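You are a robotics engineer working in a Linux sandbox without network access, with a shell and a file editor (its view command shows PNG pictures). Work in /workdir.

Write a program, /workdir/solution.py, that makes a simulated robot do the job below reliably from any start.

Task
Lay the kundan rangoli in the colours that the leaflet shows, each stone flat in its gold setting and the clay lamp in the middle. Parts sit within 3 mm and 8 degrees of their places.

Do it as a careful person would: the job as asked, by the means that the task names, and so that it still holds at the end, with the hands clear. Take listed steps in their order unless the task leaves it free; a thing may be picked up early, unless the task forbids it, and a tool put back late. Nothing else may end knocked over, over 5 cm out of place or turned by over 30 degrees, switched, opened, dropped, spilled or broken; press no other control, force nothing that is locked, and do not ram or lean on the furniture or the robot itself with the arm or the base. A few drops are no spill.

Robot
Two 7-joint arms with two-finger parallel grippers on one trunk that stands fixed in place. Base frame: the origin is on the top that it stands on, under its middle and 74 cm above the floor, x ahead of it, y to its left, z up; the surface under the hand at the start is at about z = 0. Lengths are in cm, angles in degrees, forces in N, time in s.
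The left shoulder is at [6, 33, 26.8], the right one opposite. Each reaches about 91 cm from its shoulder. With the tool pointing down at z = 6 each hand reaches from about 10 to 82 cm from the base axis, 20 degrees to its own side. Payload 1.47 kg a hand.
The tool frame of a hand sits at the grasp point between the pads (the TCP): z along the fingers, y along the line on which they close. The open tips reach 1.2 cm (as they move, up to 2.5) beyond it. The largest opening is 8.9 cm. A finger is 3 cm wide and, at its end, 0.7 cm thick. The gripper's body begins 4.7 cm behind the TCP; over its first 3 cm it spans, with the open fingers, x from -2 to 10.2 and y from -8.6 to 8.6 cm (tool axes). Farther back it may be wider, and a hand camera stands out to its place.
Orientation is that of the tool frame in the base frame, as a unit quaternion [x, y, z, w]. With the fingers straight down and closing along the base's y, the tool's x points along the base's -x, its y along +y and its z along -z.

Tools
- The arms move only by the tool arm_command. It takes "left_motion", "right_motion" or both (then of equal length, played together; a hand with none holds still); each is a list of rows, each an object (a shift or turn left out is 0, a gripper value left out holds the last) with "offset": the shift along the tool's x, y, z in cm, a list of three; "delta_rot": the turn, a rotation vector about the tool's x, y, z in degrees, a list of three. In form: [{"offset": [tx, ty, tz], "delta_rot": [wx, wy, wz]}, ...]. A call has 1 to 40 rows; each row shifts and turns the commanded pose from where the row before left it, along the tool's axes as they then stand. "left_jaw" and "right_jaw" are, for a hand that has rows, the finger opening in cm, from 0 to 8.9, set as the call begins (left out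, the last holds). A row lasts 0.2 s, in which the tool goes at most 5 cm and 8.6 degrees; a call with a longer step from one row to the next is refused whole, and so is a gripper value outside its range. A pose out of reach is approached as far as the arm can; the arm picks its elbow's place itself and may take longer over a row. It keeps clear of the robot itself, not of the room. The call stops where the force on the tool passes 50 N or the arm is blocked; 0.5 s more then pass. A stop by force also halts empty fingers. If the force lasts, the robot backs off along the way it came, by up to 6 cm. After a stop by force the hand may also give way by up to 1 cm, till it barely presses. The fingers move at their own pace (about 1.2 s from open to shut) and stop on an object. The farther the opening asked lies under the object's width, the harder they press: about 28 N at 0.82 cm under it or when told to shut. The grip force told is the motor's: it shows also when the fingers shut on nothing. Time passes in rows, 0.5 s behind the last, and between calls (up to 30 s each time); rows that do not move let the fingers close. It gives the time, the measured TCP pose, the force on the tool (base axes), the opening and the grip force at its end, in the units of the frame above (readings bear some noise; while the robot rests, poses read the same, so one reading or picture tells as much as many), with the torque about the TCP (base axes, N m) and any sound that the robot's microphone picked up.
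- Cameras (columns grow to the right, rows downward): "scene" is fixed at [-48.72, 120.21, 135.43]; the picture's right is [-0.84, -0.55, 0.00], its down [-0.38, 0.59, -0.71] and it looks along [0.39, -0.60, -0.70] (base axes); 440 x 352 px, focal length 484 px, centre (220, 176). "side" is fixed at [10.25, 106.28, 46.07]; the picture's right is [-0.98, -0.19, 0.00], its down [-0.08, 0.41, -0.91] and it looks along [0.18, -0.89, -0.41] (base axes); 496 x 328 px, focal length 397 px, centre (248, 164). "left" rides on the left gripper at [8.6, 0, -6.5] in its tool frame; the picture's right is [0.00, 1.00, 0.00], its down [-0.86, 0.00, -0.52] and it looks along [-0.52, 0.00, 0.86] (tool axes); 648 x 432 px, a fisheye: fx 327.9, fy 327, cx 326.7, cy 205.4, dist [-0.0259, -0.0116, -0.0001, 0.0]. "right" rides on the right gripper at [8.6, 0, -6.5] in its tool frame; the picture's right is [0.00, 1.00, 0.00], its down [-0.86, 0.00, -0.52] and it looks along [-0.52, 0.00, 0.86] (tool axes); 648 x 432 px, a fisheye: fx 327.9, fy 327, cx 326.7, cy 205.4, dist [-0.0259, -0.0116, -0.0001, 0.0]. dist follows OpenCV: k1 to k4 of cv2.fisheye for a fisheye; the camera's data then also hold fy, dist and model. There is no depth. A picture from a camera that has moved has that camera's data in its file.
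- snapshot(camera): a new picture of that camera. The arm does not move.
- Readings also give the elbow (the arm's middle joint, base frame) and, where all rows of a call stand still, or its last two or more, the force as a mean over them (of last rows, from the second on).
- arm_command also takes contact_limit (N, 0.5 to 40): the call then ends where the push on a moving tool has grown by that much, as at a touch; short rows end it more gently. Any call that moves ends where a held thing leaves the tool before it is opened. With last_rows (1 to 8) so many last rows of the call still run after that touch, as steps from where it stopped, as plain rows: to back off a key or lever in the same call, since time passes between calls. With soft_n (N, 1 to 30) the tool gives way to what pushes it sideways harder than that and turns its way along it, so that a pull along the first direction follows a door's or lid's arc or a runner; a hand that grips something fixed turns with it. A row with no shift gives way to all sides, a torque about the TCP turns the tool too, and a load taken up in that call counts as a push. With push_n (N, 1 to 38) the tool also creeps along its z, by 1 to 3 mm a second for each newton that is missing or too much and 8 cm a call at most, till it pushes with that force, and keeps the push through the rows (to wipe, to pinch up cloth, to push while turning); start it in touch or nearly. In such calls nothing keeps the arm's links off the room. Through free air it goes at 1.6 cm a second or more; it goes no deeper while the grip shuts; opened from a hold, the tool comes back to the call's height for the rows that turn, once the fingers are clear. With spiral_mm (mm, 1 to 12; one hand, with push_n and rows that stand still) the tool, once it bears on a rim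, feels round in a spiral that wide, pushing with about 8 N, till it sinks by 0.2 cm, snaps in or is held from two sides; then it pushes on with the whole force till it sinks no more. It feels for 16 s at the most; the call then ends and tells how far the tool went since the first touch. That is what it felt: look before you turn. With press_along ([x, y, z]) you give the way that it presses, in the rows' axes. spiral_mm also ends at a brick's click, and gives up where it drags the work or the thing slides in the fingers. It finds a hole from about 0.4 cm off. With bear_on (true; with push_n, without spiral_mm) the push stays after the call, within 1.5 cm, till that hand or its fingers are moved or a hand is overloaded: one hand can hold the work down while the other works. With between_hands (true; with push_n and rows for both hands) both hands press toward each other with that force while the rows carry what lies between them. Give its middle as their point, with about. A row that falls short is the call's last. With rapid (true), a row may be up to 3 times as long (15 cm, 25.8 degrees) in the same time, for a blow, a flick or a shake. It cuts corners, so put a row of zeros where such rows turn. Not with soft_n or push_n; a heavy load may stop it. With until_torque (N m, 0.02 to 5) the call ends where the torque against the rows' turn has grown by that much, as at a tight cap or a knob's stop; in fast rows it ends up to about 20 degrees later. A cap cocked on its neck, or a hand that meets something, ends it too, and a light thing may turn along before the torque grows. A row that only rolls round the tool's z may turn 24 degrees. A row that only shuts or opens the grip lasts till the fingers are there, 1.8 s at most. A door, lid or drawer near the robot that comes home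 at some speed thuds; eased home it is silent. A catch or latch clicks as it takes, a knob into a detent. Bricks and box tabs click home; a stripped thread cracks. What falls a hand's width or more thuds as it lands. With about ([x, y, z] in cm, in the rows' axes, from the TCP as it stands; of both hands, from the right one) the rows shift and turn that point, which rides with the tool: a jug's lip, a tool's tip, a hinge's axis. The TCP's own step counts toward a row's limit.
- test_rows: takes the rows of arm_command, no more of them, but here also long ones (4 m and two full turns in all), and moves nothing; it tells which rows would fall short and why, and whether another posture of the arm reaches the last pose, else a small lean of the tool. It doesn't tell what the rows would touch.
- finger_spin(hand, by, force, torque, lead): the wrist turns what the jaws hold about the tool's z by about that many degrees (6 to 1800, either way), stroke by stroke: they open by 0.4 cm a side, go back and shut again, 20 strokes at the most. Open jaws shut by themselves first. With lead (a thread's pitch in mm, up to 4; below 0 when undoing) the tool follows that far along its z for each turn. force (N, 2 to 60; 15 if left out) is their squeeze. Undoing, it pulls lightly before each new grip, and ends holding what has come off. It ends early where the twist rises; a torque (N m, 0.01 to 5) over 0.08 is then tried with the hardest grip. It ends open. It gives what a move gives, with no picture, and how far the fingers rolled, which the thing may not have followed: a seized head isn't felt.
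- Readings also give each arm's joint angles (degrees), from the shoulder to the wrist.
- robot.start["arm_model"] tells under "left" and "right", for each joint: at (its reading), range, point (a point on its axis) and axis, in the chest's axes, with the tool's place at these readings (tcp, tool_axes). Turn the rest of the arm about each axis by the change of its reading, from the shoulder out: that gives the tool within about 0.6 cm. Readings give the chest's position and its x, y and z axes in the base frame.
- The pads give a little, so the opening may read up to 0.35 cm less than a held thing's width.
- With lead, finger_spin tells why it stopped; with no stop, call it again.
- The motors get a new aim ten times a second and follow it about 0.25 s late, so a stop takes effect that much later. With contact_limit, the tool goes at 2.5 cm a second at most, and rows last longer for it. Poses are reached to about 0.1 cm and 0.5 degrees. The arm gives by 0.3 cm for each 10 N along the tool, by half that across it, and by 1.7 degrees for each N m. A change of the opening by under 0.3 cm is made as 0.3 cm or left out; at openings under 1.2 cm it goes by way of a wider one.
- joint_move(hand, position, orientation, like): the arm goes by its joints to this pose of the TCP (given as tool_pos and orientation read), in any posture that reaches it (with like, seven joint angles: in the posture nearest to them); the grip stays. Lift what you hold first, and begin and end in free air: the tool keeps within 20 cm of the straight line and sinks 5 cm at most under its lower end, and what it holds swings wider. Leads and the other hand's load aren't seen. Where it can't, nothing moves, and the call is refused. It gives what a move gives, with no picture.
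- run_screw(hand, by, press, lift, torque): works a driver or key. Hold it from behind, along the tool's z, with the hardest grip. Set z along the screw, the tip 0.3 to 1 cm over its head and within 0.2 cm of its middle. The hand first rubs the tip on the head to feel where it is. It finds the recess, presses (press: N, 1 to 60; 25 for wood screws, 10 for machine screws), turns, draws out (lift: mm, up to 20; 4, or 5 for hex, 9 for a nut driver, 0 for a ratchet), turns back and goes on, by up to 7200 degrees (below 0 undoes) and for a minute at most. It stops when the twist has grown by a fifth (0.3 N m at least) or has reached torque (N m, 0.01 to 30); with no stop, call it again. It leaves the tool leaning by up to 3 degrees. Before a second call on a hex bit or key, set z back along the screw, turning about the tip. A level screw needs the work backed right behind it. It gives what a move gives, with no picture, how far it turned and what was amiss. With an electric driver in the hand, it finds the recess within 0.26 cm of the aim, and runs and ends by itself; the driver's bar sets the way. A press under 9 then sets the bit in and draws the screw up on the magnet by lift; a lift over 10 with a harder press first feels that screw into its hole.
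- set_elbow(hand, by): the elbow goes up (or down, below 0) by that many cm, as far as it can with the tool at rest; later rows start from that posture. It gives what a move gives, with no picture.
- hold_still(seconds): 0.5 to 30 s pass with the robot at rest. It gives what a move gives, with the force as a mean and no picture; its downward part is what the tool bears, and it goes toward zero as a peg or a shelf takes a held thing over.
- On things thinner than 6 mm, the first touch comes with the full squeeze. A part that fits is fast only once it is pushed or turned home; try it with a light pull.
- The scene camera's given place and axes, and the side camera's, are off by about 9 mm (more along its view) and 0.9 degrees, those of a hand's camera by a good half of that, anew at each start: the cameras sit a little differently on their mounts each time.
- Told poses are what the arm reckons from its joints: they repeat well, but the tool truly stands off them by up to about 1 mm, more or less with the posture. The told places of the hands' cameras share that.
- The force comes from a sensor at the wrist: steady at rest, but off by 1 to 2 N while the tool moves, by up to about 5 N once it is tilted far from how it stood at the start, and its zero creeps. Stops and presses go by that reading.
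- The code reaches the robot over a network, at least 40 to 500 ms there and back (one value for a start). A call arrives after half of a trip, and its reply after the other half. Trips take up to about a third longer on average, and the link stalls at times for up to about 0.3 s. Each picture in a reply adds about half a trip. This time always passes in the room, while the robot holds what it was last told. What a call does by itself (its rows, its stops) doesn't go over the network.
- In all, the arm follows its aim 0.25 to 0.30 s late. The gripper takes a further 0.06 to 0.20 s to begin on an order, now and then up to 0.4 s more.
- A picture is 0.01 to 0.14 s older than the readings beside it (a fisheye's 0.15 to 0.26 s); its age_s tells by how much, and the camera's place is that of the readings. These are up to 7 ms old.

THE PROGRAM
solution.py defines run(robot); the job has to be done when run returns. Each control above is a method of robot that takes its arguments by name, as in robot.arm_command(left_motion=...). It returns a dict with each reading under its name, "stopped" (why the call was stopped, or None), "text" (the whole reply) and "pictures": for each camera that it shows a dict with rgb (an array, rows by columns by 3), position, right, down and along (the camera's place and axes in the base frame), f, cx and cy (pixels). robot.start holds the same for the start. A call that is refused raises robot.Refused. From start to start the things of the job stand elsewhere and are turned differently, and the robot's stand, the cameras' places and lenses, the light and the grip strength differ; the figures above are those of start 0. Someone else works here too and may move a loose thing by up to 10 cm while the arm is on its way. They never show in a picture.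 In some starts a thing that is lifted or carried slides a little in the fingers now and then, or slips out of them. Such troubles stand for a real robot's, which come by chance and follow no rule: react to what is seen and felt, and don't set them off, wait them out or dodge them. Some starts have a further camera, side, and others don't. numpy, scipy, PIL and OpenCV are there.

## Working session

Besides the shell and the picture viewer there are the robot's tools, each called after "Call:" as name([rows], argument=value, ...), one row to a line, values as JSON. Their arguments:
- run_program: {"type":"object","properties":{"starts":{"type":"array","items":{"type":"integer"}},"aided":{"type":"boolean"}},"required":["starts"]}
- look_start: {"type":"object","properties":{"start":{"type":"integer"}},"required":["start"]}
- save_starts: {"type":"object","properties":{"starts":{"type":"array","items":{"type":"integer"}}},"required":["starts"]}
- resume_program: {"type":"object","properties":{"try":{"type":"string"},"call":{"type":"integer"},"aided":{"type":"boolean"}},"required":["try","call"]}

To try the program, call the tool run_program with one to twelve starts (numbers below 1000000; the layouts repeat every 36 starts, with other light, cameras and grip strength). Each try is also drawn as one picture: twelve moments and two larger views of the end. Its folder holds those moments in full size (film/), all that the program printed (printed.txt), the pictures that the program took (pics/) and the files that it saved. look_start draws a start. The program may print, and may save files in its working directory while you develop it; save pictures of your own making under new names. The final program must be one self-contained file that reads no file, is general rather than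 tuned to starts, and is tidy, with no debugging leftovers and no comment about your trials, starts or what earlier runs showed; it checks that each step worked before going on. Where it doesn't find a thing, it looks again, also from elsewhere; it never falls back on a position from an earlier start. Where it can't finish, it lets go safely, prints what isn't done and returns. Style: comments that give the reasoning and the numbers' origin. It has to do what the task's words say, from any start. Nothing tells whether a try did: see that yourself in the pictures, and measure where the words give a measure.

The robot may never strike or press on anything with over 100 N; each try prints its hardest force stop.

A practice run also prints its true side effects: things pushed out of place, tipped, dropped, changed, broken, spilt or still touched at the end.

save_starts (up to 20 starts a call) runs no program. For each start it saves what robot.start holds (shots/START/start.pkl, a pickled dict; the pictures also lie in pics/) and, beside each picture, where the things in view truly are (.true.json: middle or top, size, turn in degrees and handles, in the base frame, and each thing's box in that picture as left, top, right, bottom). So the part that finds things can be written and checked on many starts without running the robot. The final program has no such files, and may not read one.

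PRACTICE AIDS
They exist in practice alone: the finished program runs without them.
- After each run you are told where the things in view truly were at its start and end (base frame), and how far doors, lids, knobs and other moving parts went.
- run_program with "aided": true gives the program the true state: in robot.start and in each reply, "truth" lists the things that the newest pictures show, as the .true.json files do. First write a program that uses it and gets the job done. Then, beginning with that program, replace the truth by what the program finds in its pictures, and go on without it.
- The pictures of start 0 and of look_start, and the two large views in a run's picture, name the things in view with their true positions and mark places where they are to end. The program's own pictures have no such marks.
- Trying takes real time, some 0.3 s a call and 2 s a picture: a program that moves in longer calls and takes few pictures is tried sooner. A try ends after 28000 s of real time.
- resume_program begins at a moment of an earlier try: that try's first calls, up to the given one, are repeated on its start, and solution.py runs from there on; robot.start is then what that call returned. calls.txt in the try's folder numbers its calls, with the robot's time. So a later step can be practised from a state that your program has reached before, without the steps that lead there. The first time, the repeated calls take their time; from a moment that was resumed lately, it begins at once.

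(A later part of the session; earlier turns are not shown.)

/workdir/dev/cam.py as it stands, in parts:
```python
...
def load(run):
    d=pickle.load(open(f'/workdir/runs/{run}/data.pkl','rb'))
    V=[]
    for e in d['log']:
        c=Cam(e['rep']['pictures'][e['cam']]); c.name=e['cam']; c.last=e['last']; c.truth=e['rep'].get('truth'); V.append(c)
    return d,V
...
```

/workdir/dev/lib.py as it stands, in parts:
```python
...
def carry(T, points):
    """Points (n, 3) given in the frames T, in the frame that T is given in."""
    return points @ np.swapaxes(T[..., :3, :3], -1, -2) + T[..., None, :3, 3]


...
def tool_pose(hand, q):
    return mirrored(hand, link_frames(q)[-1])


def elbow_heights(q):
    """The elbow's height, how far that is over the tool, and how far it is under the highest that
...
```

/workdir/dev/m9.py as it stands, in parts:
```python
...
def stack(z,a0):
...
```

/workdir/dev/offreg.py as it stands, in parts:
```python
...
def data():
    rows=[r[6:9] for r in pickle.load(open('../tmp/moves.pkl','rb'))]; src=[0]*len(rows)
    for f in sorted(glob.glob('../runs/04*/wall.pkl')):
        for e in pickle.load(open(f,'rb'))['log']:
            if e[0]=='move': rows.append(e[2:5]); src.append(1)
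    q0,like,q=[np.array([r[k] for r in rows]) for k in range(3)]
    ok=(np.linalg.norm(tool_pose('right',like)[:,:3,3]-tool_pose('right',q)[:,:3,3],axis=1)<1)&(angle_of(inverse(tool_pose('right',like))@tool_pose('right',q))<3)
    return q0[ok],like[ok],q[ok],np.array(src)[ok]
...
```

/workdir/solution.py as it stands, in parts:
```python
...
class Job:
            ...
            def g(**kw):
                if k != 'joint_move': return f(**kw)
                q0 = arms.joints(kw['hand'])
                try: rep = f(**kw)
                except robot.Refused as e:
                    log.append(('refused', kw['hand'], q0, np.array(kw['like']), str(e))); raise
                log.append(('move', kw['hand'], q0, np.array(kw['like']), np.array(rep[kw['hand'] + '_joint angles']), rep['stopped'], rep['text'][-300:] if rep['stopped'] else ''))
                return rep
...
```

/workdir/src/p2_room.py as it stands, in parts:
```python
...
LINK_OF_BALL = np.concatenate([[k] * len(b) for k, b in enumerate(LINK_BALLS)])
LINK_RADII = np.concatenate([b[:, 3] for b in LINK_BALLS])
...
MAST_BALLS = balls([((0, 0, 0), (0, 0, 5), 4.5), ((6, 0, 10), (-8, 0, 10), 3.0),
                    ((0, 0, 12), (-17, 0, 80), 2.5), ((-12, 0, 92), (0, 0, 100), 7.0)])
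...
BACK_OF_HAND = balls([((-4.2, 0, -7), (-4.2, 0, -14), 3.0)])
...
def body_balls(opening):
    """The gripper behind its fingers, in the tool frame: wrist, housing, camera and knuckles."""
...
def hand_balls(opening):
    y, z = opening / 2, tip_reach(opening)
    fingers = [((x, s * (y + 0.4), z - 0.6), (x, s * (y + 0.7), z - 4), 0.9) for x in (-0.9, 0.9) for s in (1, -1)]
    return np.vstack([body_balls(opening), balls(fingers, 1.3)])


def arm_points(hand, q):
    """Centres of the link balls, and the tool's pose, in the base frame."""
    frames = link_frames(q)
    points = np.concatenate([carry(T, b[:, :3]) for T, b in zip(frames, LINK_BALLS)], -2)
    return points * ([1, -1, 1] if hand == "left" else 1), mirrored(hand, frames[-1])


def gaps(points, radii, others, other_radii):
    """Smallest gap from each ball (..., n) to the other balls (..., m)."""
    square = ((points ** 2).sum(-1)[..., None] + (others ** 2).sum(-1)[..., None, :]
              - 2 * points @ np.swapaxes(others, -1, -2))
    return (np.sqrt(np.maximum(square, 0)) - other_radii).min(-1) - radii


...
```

Call:
run_program(starts=[2,3,8,16,17,19], aided=true)

```text
start 2: the program ran to its end; ended at 984 s after 314 calls; force stops 0; side effects: none; picture: runs/041_start2/film.png
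truly, at the start (base frame, cm): drop stone middle [21.4, -49.4, 1.0], turned 28.0 degrees; drop stone middle [41.3, 24.1, 1.9], turned -166.0 degrees; drop stone middle [33.0, -39.0, 1.9], turned -150.0 degrees; drop stone middle [20.2, 45.7, 1.0], turned 38.0 degrees; drop stone middle [39.7, 43.0, 1.0], turned -31.0 degrees; drop stone middle [28.7, 39.3, 1.6], turned -82.0 degrees; diamond stone middle [28.1, -31.8, 1.9], turned -139.0 degrees; diamond stone middle [32.2, -47.3, 1.0], turned 161.0 degrees; diamond stone middle [41.4, -41.6, 1.9], turned -177.0 degrees; diamond stone middle [29.9, 18.7, 1.9], turned 3.0 degrees; diamond stone middle [21.8, 29.2, 1.9], turned -83.0 degrees; diamond stone middle [7.8, -21.7, 1.0], turned -44.0 degrees; octagon stone middle [38.2, -27.1, 1.9], turned -67.0 degrees; octagon stone middle [10.6, -15.5, 1.0], turned -62.0 degrees; octagon stone middle [38.3, 33.1, 1.9], turned 174.0 degrees; octagon stone middle [13.0, 9.9, 1.0], turned 22.0 degrees
truly, at the end (base frame, cm): drop stone middle [21.4, -49.4, 1.0], turned 28.0 degrees; drop stone middle [41.3, 24.1, 1.9], turned -166.0 degrees; drop stone middle [33.0, -39.0, 1.9], turned -150.0 degrees; drop stone middle [20.2, 45.7, 1.0], turned 38.0 degrees; drop stone middle [39.7, 43.0, 1.0], turned -31.0 degrees; drop stone middle [28.7, 39.3, 1.6], turned -82.0 degrees; diamond stone middle [28.1, -31.8, 1.9], turned -139.0 degrees; diamond stone middle [32.2, -47.3, 1.0], turned 161.0 degrees; diamond stone middle [41.4, -41.6, 1.9], turned -177.0 degrees; diamond stone middle [29.9, 18.7, 1.9], turned 3.0 degrees; diamond stone middle [21.8, 29.2, 1.9], turned -83.0 degrees; diamond stone middle [7.8, -21.7, 1.0], turned -44.0 degrees; octagon stone middle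 [38.2, -27.1, 1.9], turned -67.0 degrees; octagon stone middle [10.6, -15.5, 1.0], turned -62.0 degrees; octagon stone middle [38.3, 33.1, 1.9], turned 174.0 degrees; octagon stone middle [13.0, 9.9, 1.0], turned 22.0 degrees
plate [34.16662971 -2.43765642  0.97948339]
right
286 routes 299 moves 12 refused ['no free way for the arm', 'no free way for the arm', 'no free way for the arm', 'no free way for the arm']

start 3: the program ran to its end; ended at 1005 s after 308 calls; force stops 0; side effects: none; picture: runs/041_start3/film.png
truly, at the start (base frame, cm): drop stone middle [40.4, -28.5, 1.9], turned -74.0 degrees; drop stone middle [23.9, 19.4, 1.9], turned 130.0 degrees; drop stone middle [6.7, -20.5, 1.0], turned 177.0 degrees; drop stone middle [19.7, 28.3, 1.9], turned 177.0 degrees; drop stone middle [41.5, 16.8, 1.9], turned -155.0 degrees; drop stone middle [9.7, 13.9, 1.0], turned 59.0 degrees; diamond stone middle [10.6, -11.1, 1.0], turned 99.0 degrees; diamond stone middle [33.4, -37.2, 1.9], turned 81.0 degrees; diamond stone middle [47.7, -27.2, 1.9], turned -137.0 degrees; diamond stone middle [33.2, 39.1, 1.5], turned -165.0 degrees; diamond stone middle [50.2, 27.7, 1.9], turned 102.0 degrees; diamond stone middle [49.3, -33.9, 1.9], turned -88.0 degrees; octagon stone middle [16.8, -26.1, 1.3], turned 80.0 degrees; octagon stone middle [21.8, -48.3, 1.0], turned 12.0 degrees; octagon stone middle [39.4, 42.8, 1.0], turned 129.0 degrees; octagon stone middle [45.6, 36.4, 1.9], turned -116.0 degrees
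truly, at the end (base frame, cm): drop stone middle [40.4, -28.5, 1.9], turned -74.0 degrees; drop stone middle [23.9, 19.4, 1.9], turned 130.0 degrees; drop stone middle [6.7, -20.5, 1.0], turned 177.0 degrees; drop stone middle [19.7, 28.3, 1.9], turned 177.0 degrees; drop stone middle [41.5, 16.8, 1.9], turned -155.0 degrees; drop stone middle [9.7, 13.9, 1.0], turned 59.0 degrees; diamond stone middle [10.6, -11.1, 1.0], turned 99.0 degrees; diamond stone middle [33.4, -37.2, 1.9], turned 81.0 degrees; diamond stone middle [47.7, -27.2, 1.9], turned -137.0 degrees; diamond stone middle [33.2, 39.1, 1.5], turned -165.0 degrees; diamond stone middle [50.2, 27.7, 1.9], turned 102.0 degrees; diamond stone middle [49.3, -33.9, 1.9], turned -88.0 degrees; octagon stone middle [16.8, -26.1, 1.3], turned 80.0 degrees; octagon stone middle [21.8, -48.3, 1.0], turned 12.0 degrees; octagon stone middle [39.4, 42.8, 1.0], turned 129.0 degrees; octagon stone middle [45.6, 36.4, 1.9], turned -116.0 degrees
plate [34.39108483 -3.13252184  1.53659206]
right
222 routes 302 moves 4 refused ['no free way for the arm', 'no free way for the arm']

start 8: the program ran to its end; ended at 1004 s after 300 calls; force stops 0; side effects: none; picture: runs/041_start8/film.png
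truly, at the start (base frame, cm): drop stone middle [21.6, -37.0, 1.9], turned -44.0 degrees; drop stone middle [40.6, 22.7, 1.9], turned 139.0 degrees; drop stone middle [38.0, -31.6, 1.9], turned 33.0 degrees; drop stone middle [53.3, 42.1, 1.0], turned 167.0 degrees; drop stone middle [14.5, 24.3, 1.0], turned -30.0 degrees; drop stone middle [47.0, 27.4, 1.9], turned 96.0 degrees; diamond stone middle [37.9, -24.1, 1.9], turned -59.0 degrees; diamond stone middle [33.3, -38.5, 1.9], turned 82.0 degrees; diamond stone middle [49.2, -48.2, 1.0], turned 2.0 degrees; diamond stone middle [34.0, 40.0, 1.4], turned 64.0 degrees; diamond stone middle [32.2, 17.0, 1.9], turned -74.0 degrees; diamond stone middle [18.1, -47.5, 1.0], turned -178.0 degrees; octagon stone middle [29.2, -46.5, 1.3], turned -11.0 degrees; octagon stone middle [20.5, -23.5, 1.9], turned -44.0 degrees; octagon stone middle [25.9, 32.1, 1.9], turned -38.0 degrees; octagon stone middle [11.3, 17.8, 1.0], turned -58.0 degrees
truly, at the end (base frame, cm): drop stone middle [21.6, -37.0, 1.9], turned -44.0 degrees; drop stone middle [40.6, 22.7, 1.9], turned 139.0 degrees; drop stone middle [38.0, -31.6, 1.9], turned 33.0 degrees; drop stone middle [53.3, 42.1, 1.0], turned 167.0 degrees; drop stone middle [14.5, 24.3, 1.0], turned -30.0 degrees; drop stone middle [47.0, 27.4, 1.9], turned 96.0 degrees; diamond stone middle [37.9, -24.1, 1.9], turned -59.0 degrees; diamond stone middle [33.3, -38.5, 1.9], turned 82.0 degrees; diamond stone middle [49.2, -48.2, 1.0], turned 2.0 degrees; diamond stone middle [34.0, 40.0, 1.4], turned 64.0 degrees; diamond stone middle [32.2, 17.0, 1.9], turned -74.0 degrees; diamond stone middle [18.1, -47.5, 1.0], turned -178.0 degrees; octagon stone middle [29.2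, -46.5, 1.3], turned -11.0 degrees; octagon stone middle [20.5, -23.5, 1.9], turned -44.0 degrees; octagon stone middle [25.9, 32.1, 1.9], turned -38.0 degrees; octagon stone middle [11.3, 17.8, 1.0], turned -58.0 degrees
plate [34.71261488 -2.77330035  1.97608571]
right
196 routes 298 moves 0 refused ['no free way for the arm', 'the arm did not arrive: stopped (right hand): the arm was bl', 'no free way for the arm']

start 16: the program ran to its end; ended at 1076 s after 317 calls; force stops 0; side effects: none; picture: runs/041_start16/film.png
truly, at the start (base frame, cm): drop stone middle [32.2, -29.8, 1.9], turned 96.0 degrees; drop stone middle [36.9, 16.9, 1.9], turned -88.0 degrees; drop stone middle [28.4, -50.1, 1.0], turned -155.0 degrees; drop stone middle [28.8, 31.2, 1.9], turned 107.0 degrees; drop stone middle [20.8, 32.8, 1.9], turned 179.0 degrees; drop stone middle [46.9, 44.4, 1.0], turned 79.0 degrees; diamond stone middle [43.0, -48.4, 1.0], turned -15.0 degrees; diamond stone middle [13.8, -10.2, 1.0], turned 54.0 degrees; diamond stone middle [24.9, -30.8, 1.9], turned 117.0 degrees; diamond stone middle [28.9, 43.7, 1.0], turned 97.0 degrees; diamond stone middle [44.1, 19.4, 1.9], turned -17.0 degrees; diamond stone middle [16.9, -29.9, 1.3], turned 87.0 degrees; octagon stone middle [47.2, -38.6, 1.9], turned 15.0 degrees; octagon stone middle [13.3, -41.4, 1.0], turned -140.0 degrees; octagon stone middle [52.1, 26.2, 1.4], turned 73.0 degrees; octagon stone middle [19.5, 39.0, 1.5], turned 51.0 degrees
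truly, at the end (base frame, cm): drop stone middle [32.2, -29.8, 1.9], turned 96.0 degrees; drop stone middle [36.9, 16.9, 1.9], turned -88.0 degrees; drop stone middle [28.4, -50.1, 1.0], turned -155.0 degrees; drop stone middle [28.8, 31.2, 1.9], turned 107.0 degrees; drop stone middle [20.8, 32.8, 1.9], turned 179.0 degrees; drop stone middle [46.9, 44.4, 1.0], turned 79.0 degrees; diamond stone middle [43.0, -48.4, 1.0], turned -15.0 degrees; diamond stone middle [13.8, -10.2, 1.0], turned 54.0 degrees; diamond stone middle [24.9, -30.8, 1.9], turned 117.0 degrees; diamond stone middle [28.9, 43.7, 1.0], turned 97.0 degrees; diamond stone middle [44.1, 19.4, 1.9], turned -17.0 degrees; diamond stone middle [16.9, -29.9, 1.3], turned 87.0 degrees; octagon stone middle [47.2, -38.6, 1.9], turned 15.0 degrees; octagon stone middle [13.3, -41.4, 1.0], turned -140.0 degrees; octagon stone middle [52.1, 26.2, 1.4], turned 73.0 degrees; octagon stone middle [19.5, 39.0, 1.5], turned 51.0 degrees
plate [35.14725831 -3.60283949  1.53738628]
right
252 routes 312 moves 3 refused ['no free way for the arm']

start 17: the program ran to its end; ended at 1157 s after 392 calls; force stops 0; side effects: none; picture: runs/041_start17/film.png
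truly, at the start (base frame, cm): drop stone middle [20.1, -34.4, 1.9], turned -1.0 degrees; drop stone middle [30.5, 16.8, 1.9], turned 158.0 degrees; drop stone middle [15.2, -44.6, 1.0], turned 120.0 degrees; drop stone middle [40.5, 33.4, 1.9], turned 98.0 degrees; drop stone middle [43.0, 22.5, 1.9], turned -171.0 degrees; drop stone middle [13.0, 14.7, 1.0], turned 119.0 degrees; diamond stone middle [34.5, -49.1, 1.0], turned -169.0 degrees; diamond stone middle [56.6, -36.4, 1.0], turned 154.0 degrees; diamond stone middle [25.4, -28.1, 1.9], turned -18.0 degrees; diamond stone middle [21.2, 22.1, 1.9], turned -101.0 degrees; diamond stone middle [48.0, 35.6, 1.9], turned -97.0 degrees; diamond stone middle [25.9, -51.9, 1.0], turned 71.0 degrees; octagon stone middle [57.7, -28.0, 1.0], turned -154.0 degrees; octagon stone middle [47.3, -21.2, 1.9], turned 117.0 degrees; octagon stone middle [35.6, 24.2, 1.9], turned 87.0 degrees; octagon stone middle [30.0, 39.0, 1.5], turned -56.0 degrees
truly, at the end (base frame, cm): drop stone middle [20.1, -34.4, 1.9], turned -1.0 degrees; drop stone middle [30.5, 16.8, 1.9], turned 158.0 degrees; drop stone middle [15.2, -44.6, 1.0], turned 120.0 degrees; drop stone middle [40.5, 33.4, 1.9], turned 98.0 degrees; drop stone middle [43.0, 22.5, 1.9], turned -171.0 degrees; drop stone middle [13.0, 14.7, 1.0], turned 119.0 degrees; diamond stone middle [34.5, -49.1, 1.0], turned -169.0 degrees; diamond stone middle [56.6, -36.4, 1.0], turned 154.0 degrees; diamond stone middle [25.4, -28.1, 1.9], turned -18.0 degrees; diamond stone middle [21.2, 22.1, 1.9], turned -101.0 degrees; diamond stone middle [48.0, 35.6, 1.9], turned -97.0 degrees; diamond stone middle [25.9, -51.9, 1.0], turned 71.0 degrees; octagon stone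 middle [57.7, -28.0, 1.0], turned -154.0 degrees; octagon stone middle [47.3, -21.2, 1.9], turned 117.0 degrees; octagon stone middle [35.6, 24.2, 1.9], turned 87.0 degrees; octagon stone middle [30.0, 39.0, 1.5], turned -56.0 degrees
plate [34.33623154 -4.3223137   2.40556184]
left
353 routes 390 moves 0 refused []

start 19: the program ran to its end; ended at 1004 s after 313 calls; force stops 0; side effects: none; picture: runs/041_start19/film.png
truly, at the start (base frame, cm): drop stone middle [25.6, -41.7, 1.9], turned 129.0 degrees; drop stone middle [34.6, 19.3, 1.9], turned -142.0 degrees; drop stone middle [50.5, -31.9, 1.9], turned 89.0 degrees; drop stone middle [25.7, 32.8, 1.9], turned 69.0 degrees; drop stone middle [24.5, 44.0, 1.0], turned 138.0 degrees; drop stone middle [40.4, 27.8, 1.9], turned 19.0 degrees; diamond stone middle [22.7, -51.0, 1.0], turned -104.0 degrees; diamond stone middle [35.3, -33.1, 1.9], turned -147.0 degrees; diamond stone middle [13.5, -16.3, 1.0], turned 116.0 degrees; diamond stone middle [37.3, 43.4, 1.0], turned -115.0 degrees; diamond stone middle [12.6, 19.8, 1.0], turned -133.0 degrees; diamond stone middle [18.2, -34.2, 1.6], turned 24.0 degrees; octagon stone middle [47.9, -43.3, 1.9], turned -116.0 degrees; octagon stone middle [53.4, -47.1, 1.0], turned -59.0 degrees; octagon stone middle [50.6, 21.4, 1.9], turned -94.0 degrees; octagon stone middle [13.8, 10.2, 1.0], turned -160.0 degrees
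truly, at the end (base frame, cm): drop stone middle [25.6, -41.7, 1.9], turned 129.0 degrees; drop stone middle [34.6, 19.3, 1.9], turned -142.0 degrees; drop stone middle [50.5, -31.9, 1.9], turned 89.0 degrees; drop stone middle [25.7, 32.8, 1.9], turned 69.0 degrees; drop stone middle [24.5, 44.0, 1.0], turned 138.0 degrees; drop stone middle [40.4, 27.8, 1.9], turned 19.0 degrees; diamond stone middle [22.7, -51.0, 1.0], turned -104.0 degrees; diamond stone middle [35.3, -33.1, 1.9], turned -147.0 degrees; diamond stone middle [13.5, -16.3, 1.0], turned 116.0 degrees; diamond stone middle [37.3, 43.4, 1.0], turned -115.0 degrees; diamond stone middle [12.6, 19.8, 1.0], turned -133.0 degrees; diamond stone middle [18.2, -34.2, 1.6], turned 24.0 degrees; octagon stone middle [47.9, -43.3, 1.9], turned -116.0 degrees; octagon stone middle [53.4, -47.1, 1.0], turned -59.0 degrees; octagon stone middle [50.6, 21.4, 1.9], turned -94.0 degrees; octagon stone middle [13.8, 10.2, 1.0], turned -160.0 degrees
plate [34.45443584 -2.80677054  1.5367509 ]
right
215 routes 311 moves 0 refused ['no free way for the arm', 'no free way for the arm']
```

```bash
cd /workdir && cp tmp/solution_ctx10_b.py solution.py; cd dev && python3 wall_an.py 041 | cut -c1-230; python3 - <<'EOF'
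import pickle,glob,numpy as np
np.set_printoptions(suppress=True,precision=0,linewidth=200)
for f in sorted(glob.glob('../runs/041_*/wall.pkl')):
    L=pickle.load(open(f,'rb'))['log']; cur=None
    for i,e in enumerate(L):
        if e[0]=='move': cur=e[4]
        if e[0]=='goal': g=e; gi=i; st=cur
        if e[0]=='setback': print(f[8:19],e[1][:14],g[1][:2],'from',st,'to',g[2],''.join(x[0][0] for x in L[gi+1:i]))
EOF
```

```text
../runs/041_start16/wall.pkl right {'goal': 164, 'move': 312, 'refused': 3, 'setback': 1}
../runs/041_start17/wall.pkl left {'goal': 254, 'move': 390, 'refused': 0, 'setback': 0}
../runs/041_start19/wall.pkl right {'goal': 137, 'move': 311, 'refused': 0, 'setback': 2}
367 shift 24 plan 3.4 0.1 act -9.1 -13.9 21.2 [112. -36. -15. 142. -58. 136.  83.] [144. -41.  20. 173. -81. 108.  79.] [-151.  -48.  -39.  173.  -95.  151.   82.] 
../runs/041_start2/wall.pkl right {'goal': 179, 'move': 299, 'refused': 12, 'setback': 4}
../runs/041_start3/wall.pkl right {'goal': 141, 'move': 302, 'refused': 4, 'setback': 2}
../runs/041_start8/wall.pkl right {'goal': 133, 'move': 298, 'refused': 0, 'setback': 3}
249 shift 25 plan 3.6 0.6 act 5.2 2.2 63.9 [132. -27.  10.  73.   3.  81.  78.] [120. -35. -10.  64. -29.  89.  82.] [129. -28.  10.  71.   2.  81.  78.]  the arm was blocked (arm near the robot's body); the 
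1894
041_start16 no free way fo [ 42. -23.] from [  95.  -31.   32.  165.   23.   44. -154.] to [ 21.  -6.  -6. 148.  -1.  39. -90.] 
041_start19 no free way fo [ -5. -45.] from [  59.  -19.  -14.  158.    1.   50. -155.] to [-147.  -60.   -7.  169.    9.   71.   86.] 
041_start19 no free way fo [ 0. -7.] from [ 39. -16.  -4. 157.  -1.  39.  22.] to [ 84. -25.  48. 151.  12.  72. 158.] 
041_start2/ no free way fo [ -1. -43.] from [  38.  -33.   15.  165.    6.   66. -153.] to [-138.  -26.  -30.  158.    9.   60. -130.] 
041_start2/ no free way fo [ -5. -17.] from [  63.  -20.    3.  153.   17.   49. -106.] to [  95.  -27.   34.  162.   22.   43. -130.] 
041_start2/ no free way fo [  0. -17.] from [ -1.  -5.  -5. 133.  -0.  52.  54.] to [  93.  -31.   27.  166.   20.   44. -138.] 
041_start2/ no free way fo [ 37. -14.] from [  94.  -28.   33.  161.    9.   56. -161.] to [ 35.  -7.  -1. 146.  -0.  41. -26.] 
041_start3/ no free way fo [ -2. -20.] from [ 48. -15.   9. 156.   3.  39. 133.] to [ 92. -27.  50. 154.  -3.  56. 118.] 
041_start3/ no free way fo [  4. -10.] from [ 91. -33.  30. 164.  16.  71. -10.] to [  61.  -15.   -1.  152.   32.   52. -122.] 
041_start8/ no free way fo [ -5. -19.] from [ 68. -16.   3. 157.   1.  39. -51.] to [ 99. -25.  29. 160.  11.  68. -10.] 
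041_start8/ the arm did no [ -0. -19.] from [ 95. -28.  30. 162.   7.  58. -34.] to [ 60. -27.  23. 158.   2.  71. 158.] mmmm
041_start8/ no free way fo [-5. -7.] from [ 69. -23.   0. 163.   0.  40. -50.] to [ 93. -22.  55. 153. -11.  39.  94.] 
```

```bash
cd /workdir/dev && python3 - <<'EOF'
from offreg import *
np.set_printoptions(precision=1)
def cats(q,opening=8.9):
    points,tools=arm_points('right',q)
    def links(a,b):
        p=(LINK_OF_BALL>=a)&(LINK_OF_BALL<=b); return points[...,p,:],LINK_RADII[p]
    hull=np.vstack([body_balls(opening),BACK_OF_HAND]); hand=carry(tools,hull[:,:3]),hull[:,3]; g=hand_balls(opening); G=carry(tools,g[:,:3]),g[:,3]; M=MAST_BALLS[:,:3],MAST_BALLS[:,3]
    return np.stack([gaps(*links(5,6),*links(0,2)).min(-1)-3.2,gaps(*links(4,4),*links(0,1)).min(-1)-.5,gaps(*hand,*links(0,1)).min(-1)-2.1,gaps(*hand,*links(2,4)).min(-1)-1.2,gaps(*links(1,6),*M).min(-1),gaps(*G,*M).min(-1)],-1)
print('cats: 56v02 4v01 hand01 hand24 armMast handMast')
a,b=np.array([112,-36,-15,142,-58,136,83.]),np.array([144,-41,20,173,-81,108,79.])
print('diverted',cats(b),cats(np.linspace(a,b,30)).min(0),tool_pose('right',b)[:3,3],elbow_heights(np.array([a,b])))
for q,l in (([129,-28,10,71,2,81,78],[120,-35,-10,64,-29,89,82]),([141,-22,10,122,-138,113,-12],[139,-30,11,117,-147,106,-9])):
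    q=np.array(q,float); print('stop',cats(q),cats(np.linspace(q,l,20)).min(0),tool_pose('right',q)[:3,3])
    P,T=arm_points('right',q); g=hand_balls(8.9); G=carry(T,g[:,:3]); d=gaps(G,g[:,3],MAST_BALLS[:,:3],MAST_BALLS[:,3]); print('   nearest hand ball',G[d.argmin()],'arm',P[gaps(P,LINK_RADII,MAST_BALLS[:,:3],MAST_BALLS[:,3]).argmin()])
import pickle,glob
for f in sorted(glob.glob('../runs/041_*/wall.pkl')):
    for e in pickle.load(open(f,'rb'))['log']:
        if e[0]=='refused': print('ref',e[2].round(),e[3].round(),cats(np.linspace(e[2],e[3],20)).min(0),tool_pose('right',e[3])[:3,3].round(),e[4][:22])
q0,like,q,src=data(); C=cats(np.linspace(q0[src==1],like[src==1],10,axis=1),4.0).min(1)
print('passed paths: pct of min', np.percentile(C,[0.2,1,3],axis=0))
EOF
```

```text
cats: 56v02 4v01 hand01 hand24 armMast handMast
diverted [ 2.5 10.2  8.2 13.5 12.4  2.7] [ 2.5 10.2  8.2  6.4  2.3  2.5] [ 2.6 -6.4 37.7] (array([53.5, 52.1]), array([13.2, 14.5]), array([0.5, 0.8]))
stop [21.2 21.3 45.4 16.8 13.2  4.3] [21.2 21.3 45.4 15.9 11.6  1.6] [-22.2 -14.1  77.5]
   nearest hand ball [-12.5 -11.   84.1] arm [-11.8 -23.8  87.3]
stop [15.4 21.3 40.2 11.7  8.4  1.6] [15.4 21.3 40.2 11.7  8.4  1.6] [-13.1  -6.1  77.7]
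   nearest hand ball [-11.6  -4.9  67.8] arm [-21.9 -12.3  64.3]
ref [ 58.  19. -24. 107. -44. 122.   3.] [129.  -6. -57. 173. -54. 157.  59.] [ 1.4 11.   0.1  0.7 14.2 25.5] [ 21. -34.  41.] it found no way there;
ref [ 58.  19. -24. 107. -44. 122.   3.] [ 94.   7. -41. 140. -49. 140.  31.] [12.2 21.3 10.5  7.2 18.9 27. ] [ 27. -31.  36.] it found no way there;
ref [ 90.   6. -37. 140. -49. 140.  32.] [129.  -6. -57. 173. -54. 157.  59.] [ 1.4 11.   0.1  0.7 14.2 25.5] [ 21. -34.  41.] it found no way there;
ref [103. -29. -21. 173. -63.  78. 153.] [126.  -5.   8. 173. -71. 130.  32.] [ 3.3 10.8  4.3  9.3  5.2 10.1] [ 17. -12.  33.] it found no way there;
ref [ 96. -33.  22. 168.  17.  44. 164.] [ 76. -32.   9. 165.  -1.  83. 121.] [ 3.6 11.5  1.5  4.1  2.3  2.4] [  9. -22.  12.] it found no way there;
ref [ 88. -33.  13. 167.   6.  63. 144.] [ 76. -32.   9. 165.  -1.  83. 121.] [ 4.9 12.6  1.5  4.1  3.3  4.1] [  9. -22.  12.] it found no way there;
ref [ 81. -33.  11. 166.   3.  73. 132.] [ 76. -32.   9. 165.  -1.  83. 121.] [ 5.2 12.9  1.5  4.1  5.7  7.1] [  9. -22.  12.] it found no way there;
ref [ 77. -33.  12. 165.   2.  78. 125.] [ 76. -32.   9. 165.  -1.  83. 121.] [ 5.4 13.   1.5  4.1  7.   8.8] [  9. -22.  12.] it found no way there;
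ref [ 74. -33.  13. 165.   1.  80. 122.] [ 76. -32.   9. 165.  -1.  83. 121.] [ 5.4 13.1  1.5  4.1  7.9  9.8] [  9. -22.  12.] it found no way there;
ref [117. -27. -16. 173. -92. 120. 136.] [146.  -1.  17. 173. -76. 147. 128.] [ 2.8 10.4  5.7  5.1  5.7  3.9] [  2. -12.  39.] it found no way there;
ref [ -16.  -54.  -11.  171.   -5.   74. -160.] [-21. -29.  16. 167.   6.  81. -36.] [ 4.1 11.7  0.2  3.5 15.3 26.5] [ 16. -34.  10.] it found no way there;
ref [-20. -41.   4. 169.   1.  78. -99.] [-21. -29.  16. 167.   6.  81. -36.] [ 4.6 12.4  0.5  3.8 16.1 26.5] [ 16. -34.  10.] it found no way there;
ref [-20. -41.   4. 169.   1.  78. -99.] [-21. -35.  10. 168.   4.  79. -68.] [ 4.7 12.4  0.5  3.8 16.1 29.2] [ 17. -36.  11.] it found no way there;
ref [-20. -41.   4. 169.   1.  78. -99.] [-21. -38.   7. 168.   2.  78. -84.] [ 4.7 12.4  0.5  4.8 16.1 29.4] [ 18. -36.  12.] it found no way there;
ref [-20. -41.   4. 169.   1.  78. -99.] [-21. -40.   6. 168.   2.  78. -91.] [ 4.7 12.4  0.5  5.6 16.1 29.4] [ 18. -37.  12.] it found no way there;
ref [156. -32. -14.  33.  16.  94.  74.] [139. -25. -18.  68.  -1.  96.  68.] [21.4 21.3 43.1 15.4  6.1  0.9] [-6. -2. 72.] it found no way there;
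ref [145. -28. -16.  50.  10.  95.  70.] [139. -25. -18.  68.  -1.  96.  68.] [21.4 21.3 43.1 15.4  6.1  0.9] [-6. -2. 72.] it found no way there;
ref [145. -28. -16.  50.  10.  95.  70.] [142. -27. -17.  59.   4.  95.  69.] [21.7 21.3 45.8 15.4  8.7  2. ] [-7. -7. 79.] it found no way there;
ref [115. -32.  28. 167.  -5.  71. 126.] [  65.   -4.   -1.  173. -123.  113.  122.] [ 3.3 11.   1.3  6.6  4.3  5.4] [ 39. -15.  29.] it found no way there;
passed paths: pct of min [[ 0.3  9.4 -0.2  0.7 -0.4 -3. ]
 [ 1.1  9.8  0.7  2.7  2.1  0.1]
 [ 2.3 10.5  2.   3.9  2.5  0.9]]
```

```bash
cd /workdir && cat build.sh && wc -l src/*
```

```text
#!/bin/bash
cd /workdir; cat src/p*.py > dev/lib.py
[ "$1" = sol ] && cp dev/lib.py solution.py
[ "$1" = dbg ] && cat dev/lib.py dev/hooks.py > solution.py
true
   213 src/p1_kin.py
   294 src/p2_room.py
   119 src/p3_view.py
   347 src/p4_parts.py
   204 src/p5_plate.py
   194 src/p6_arms.py
   194 src/p7_grasp.py
   666 src/p8_job.py
  2231 total
```

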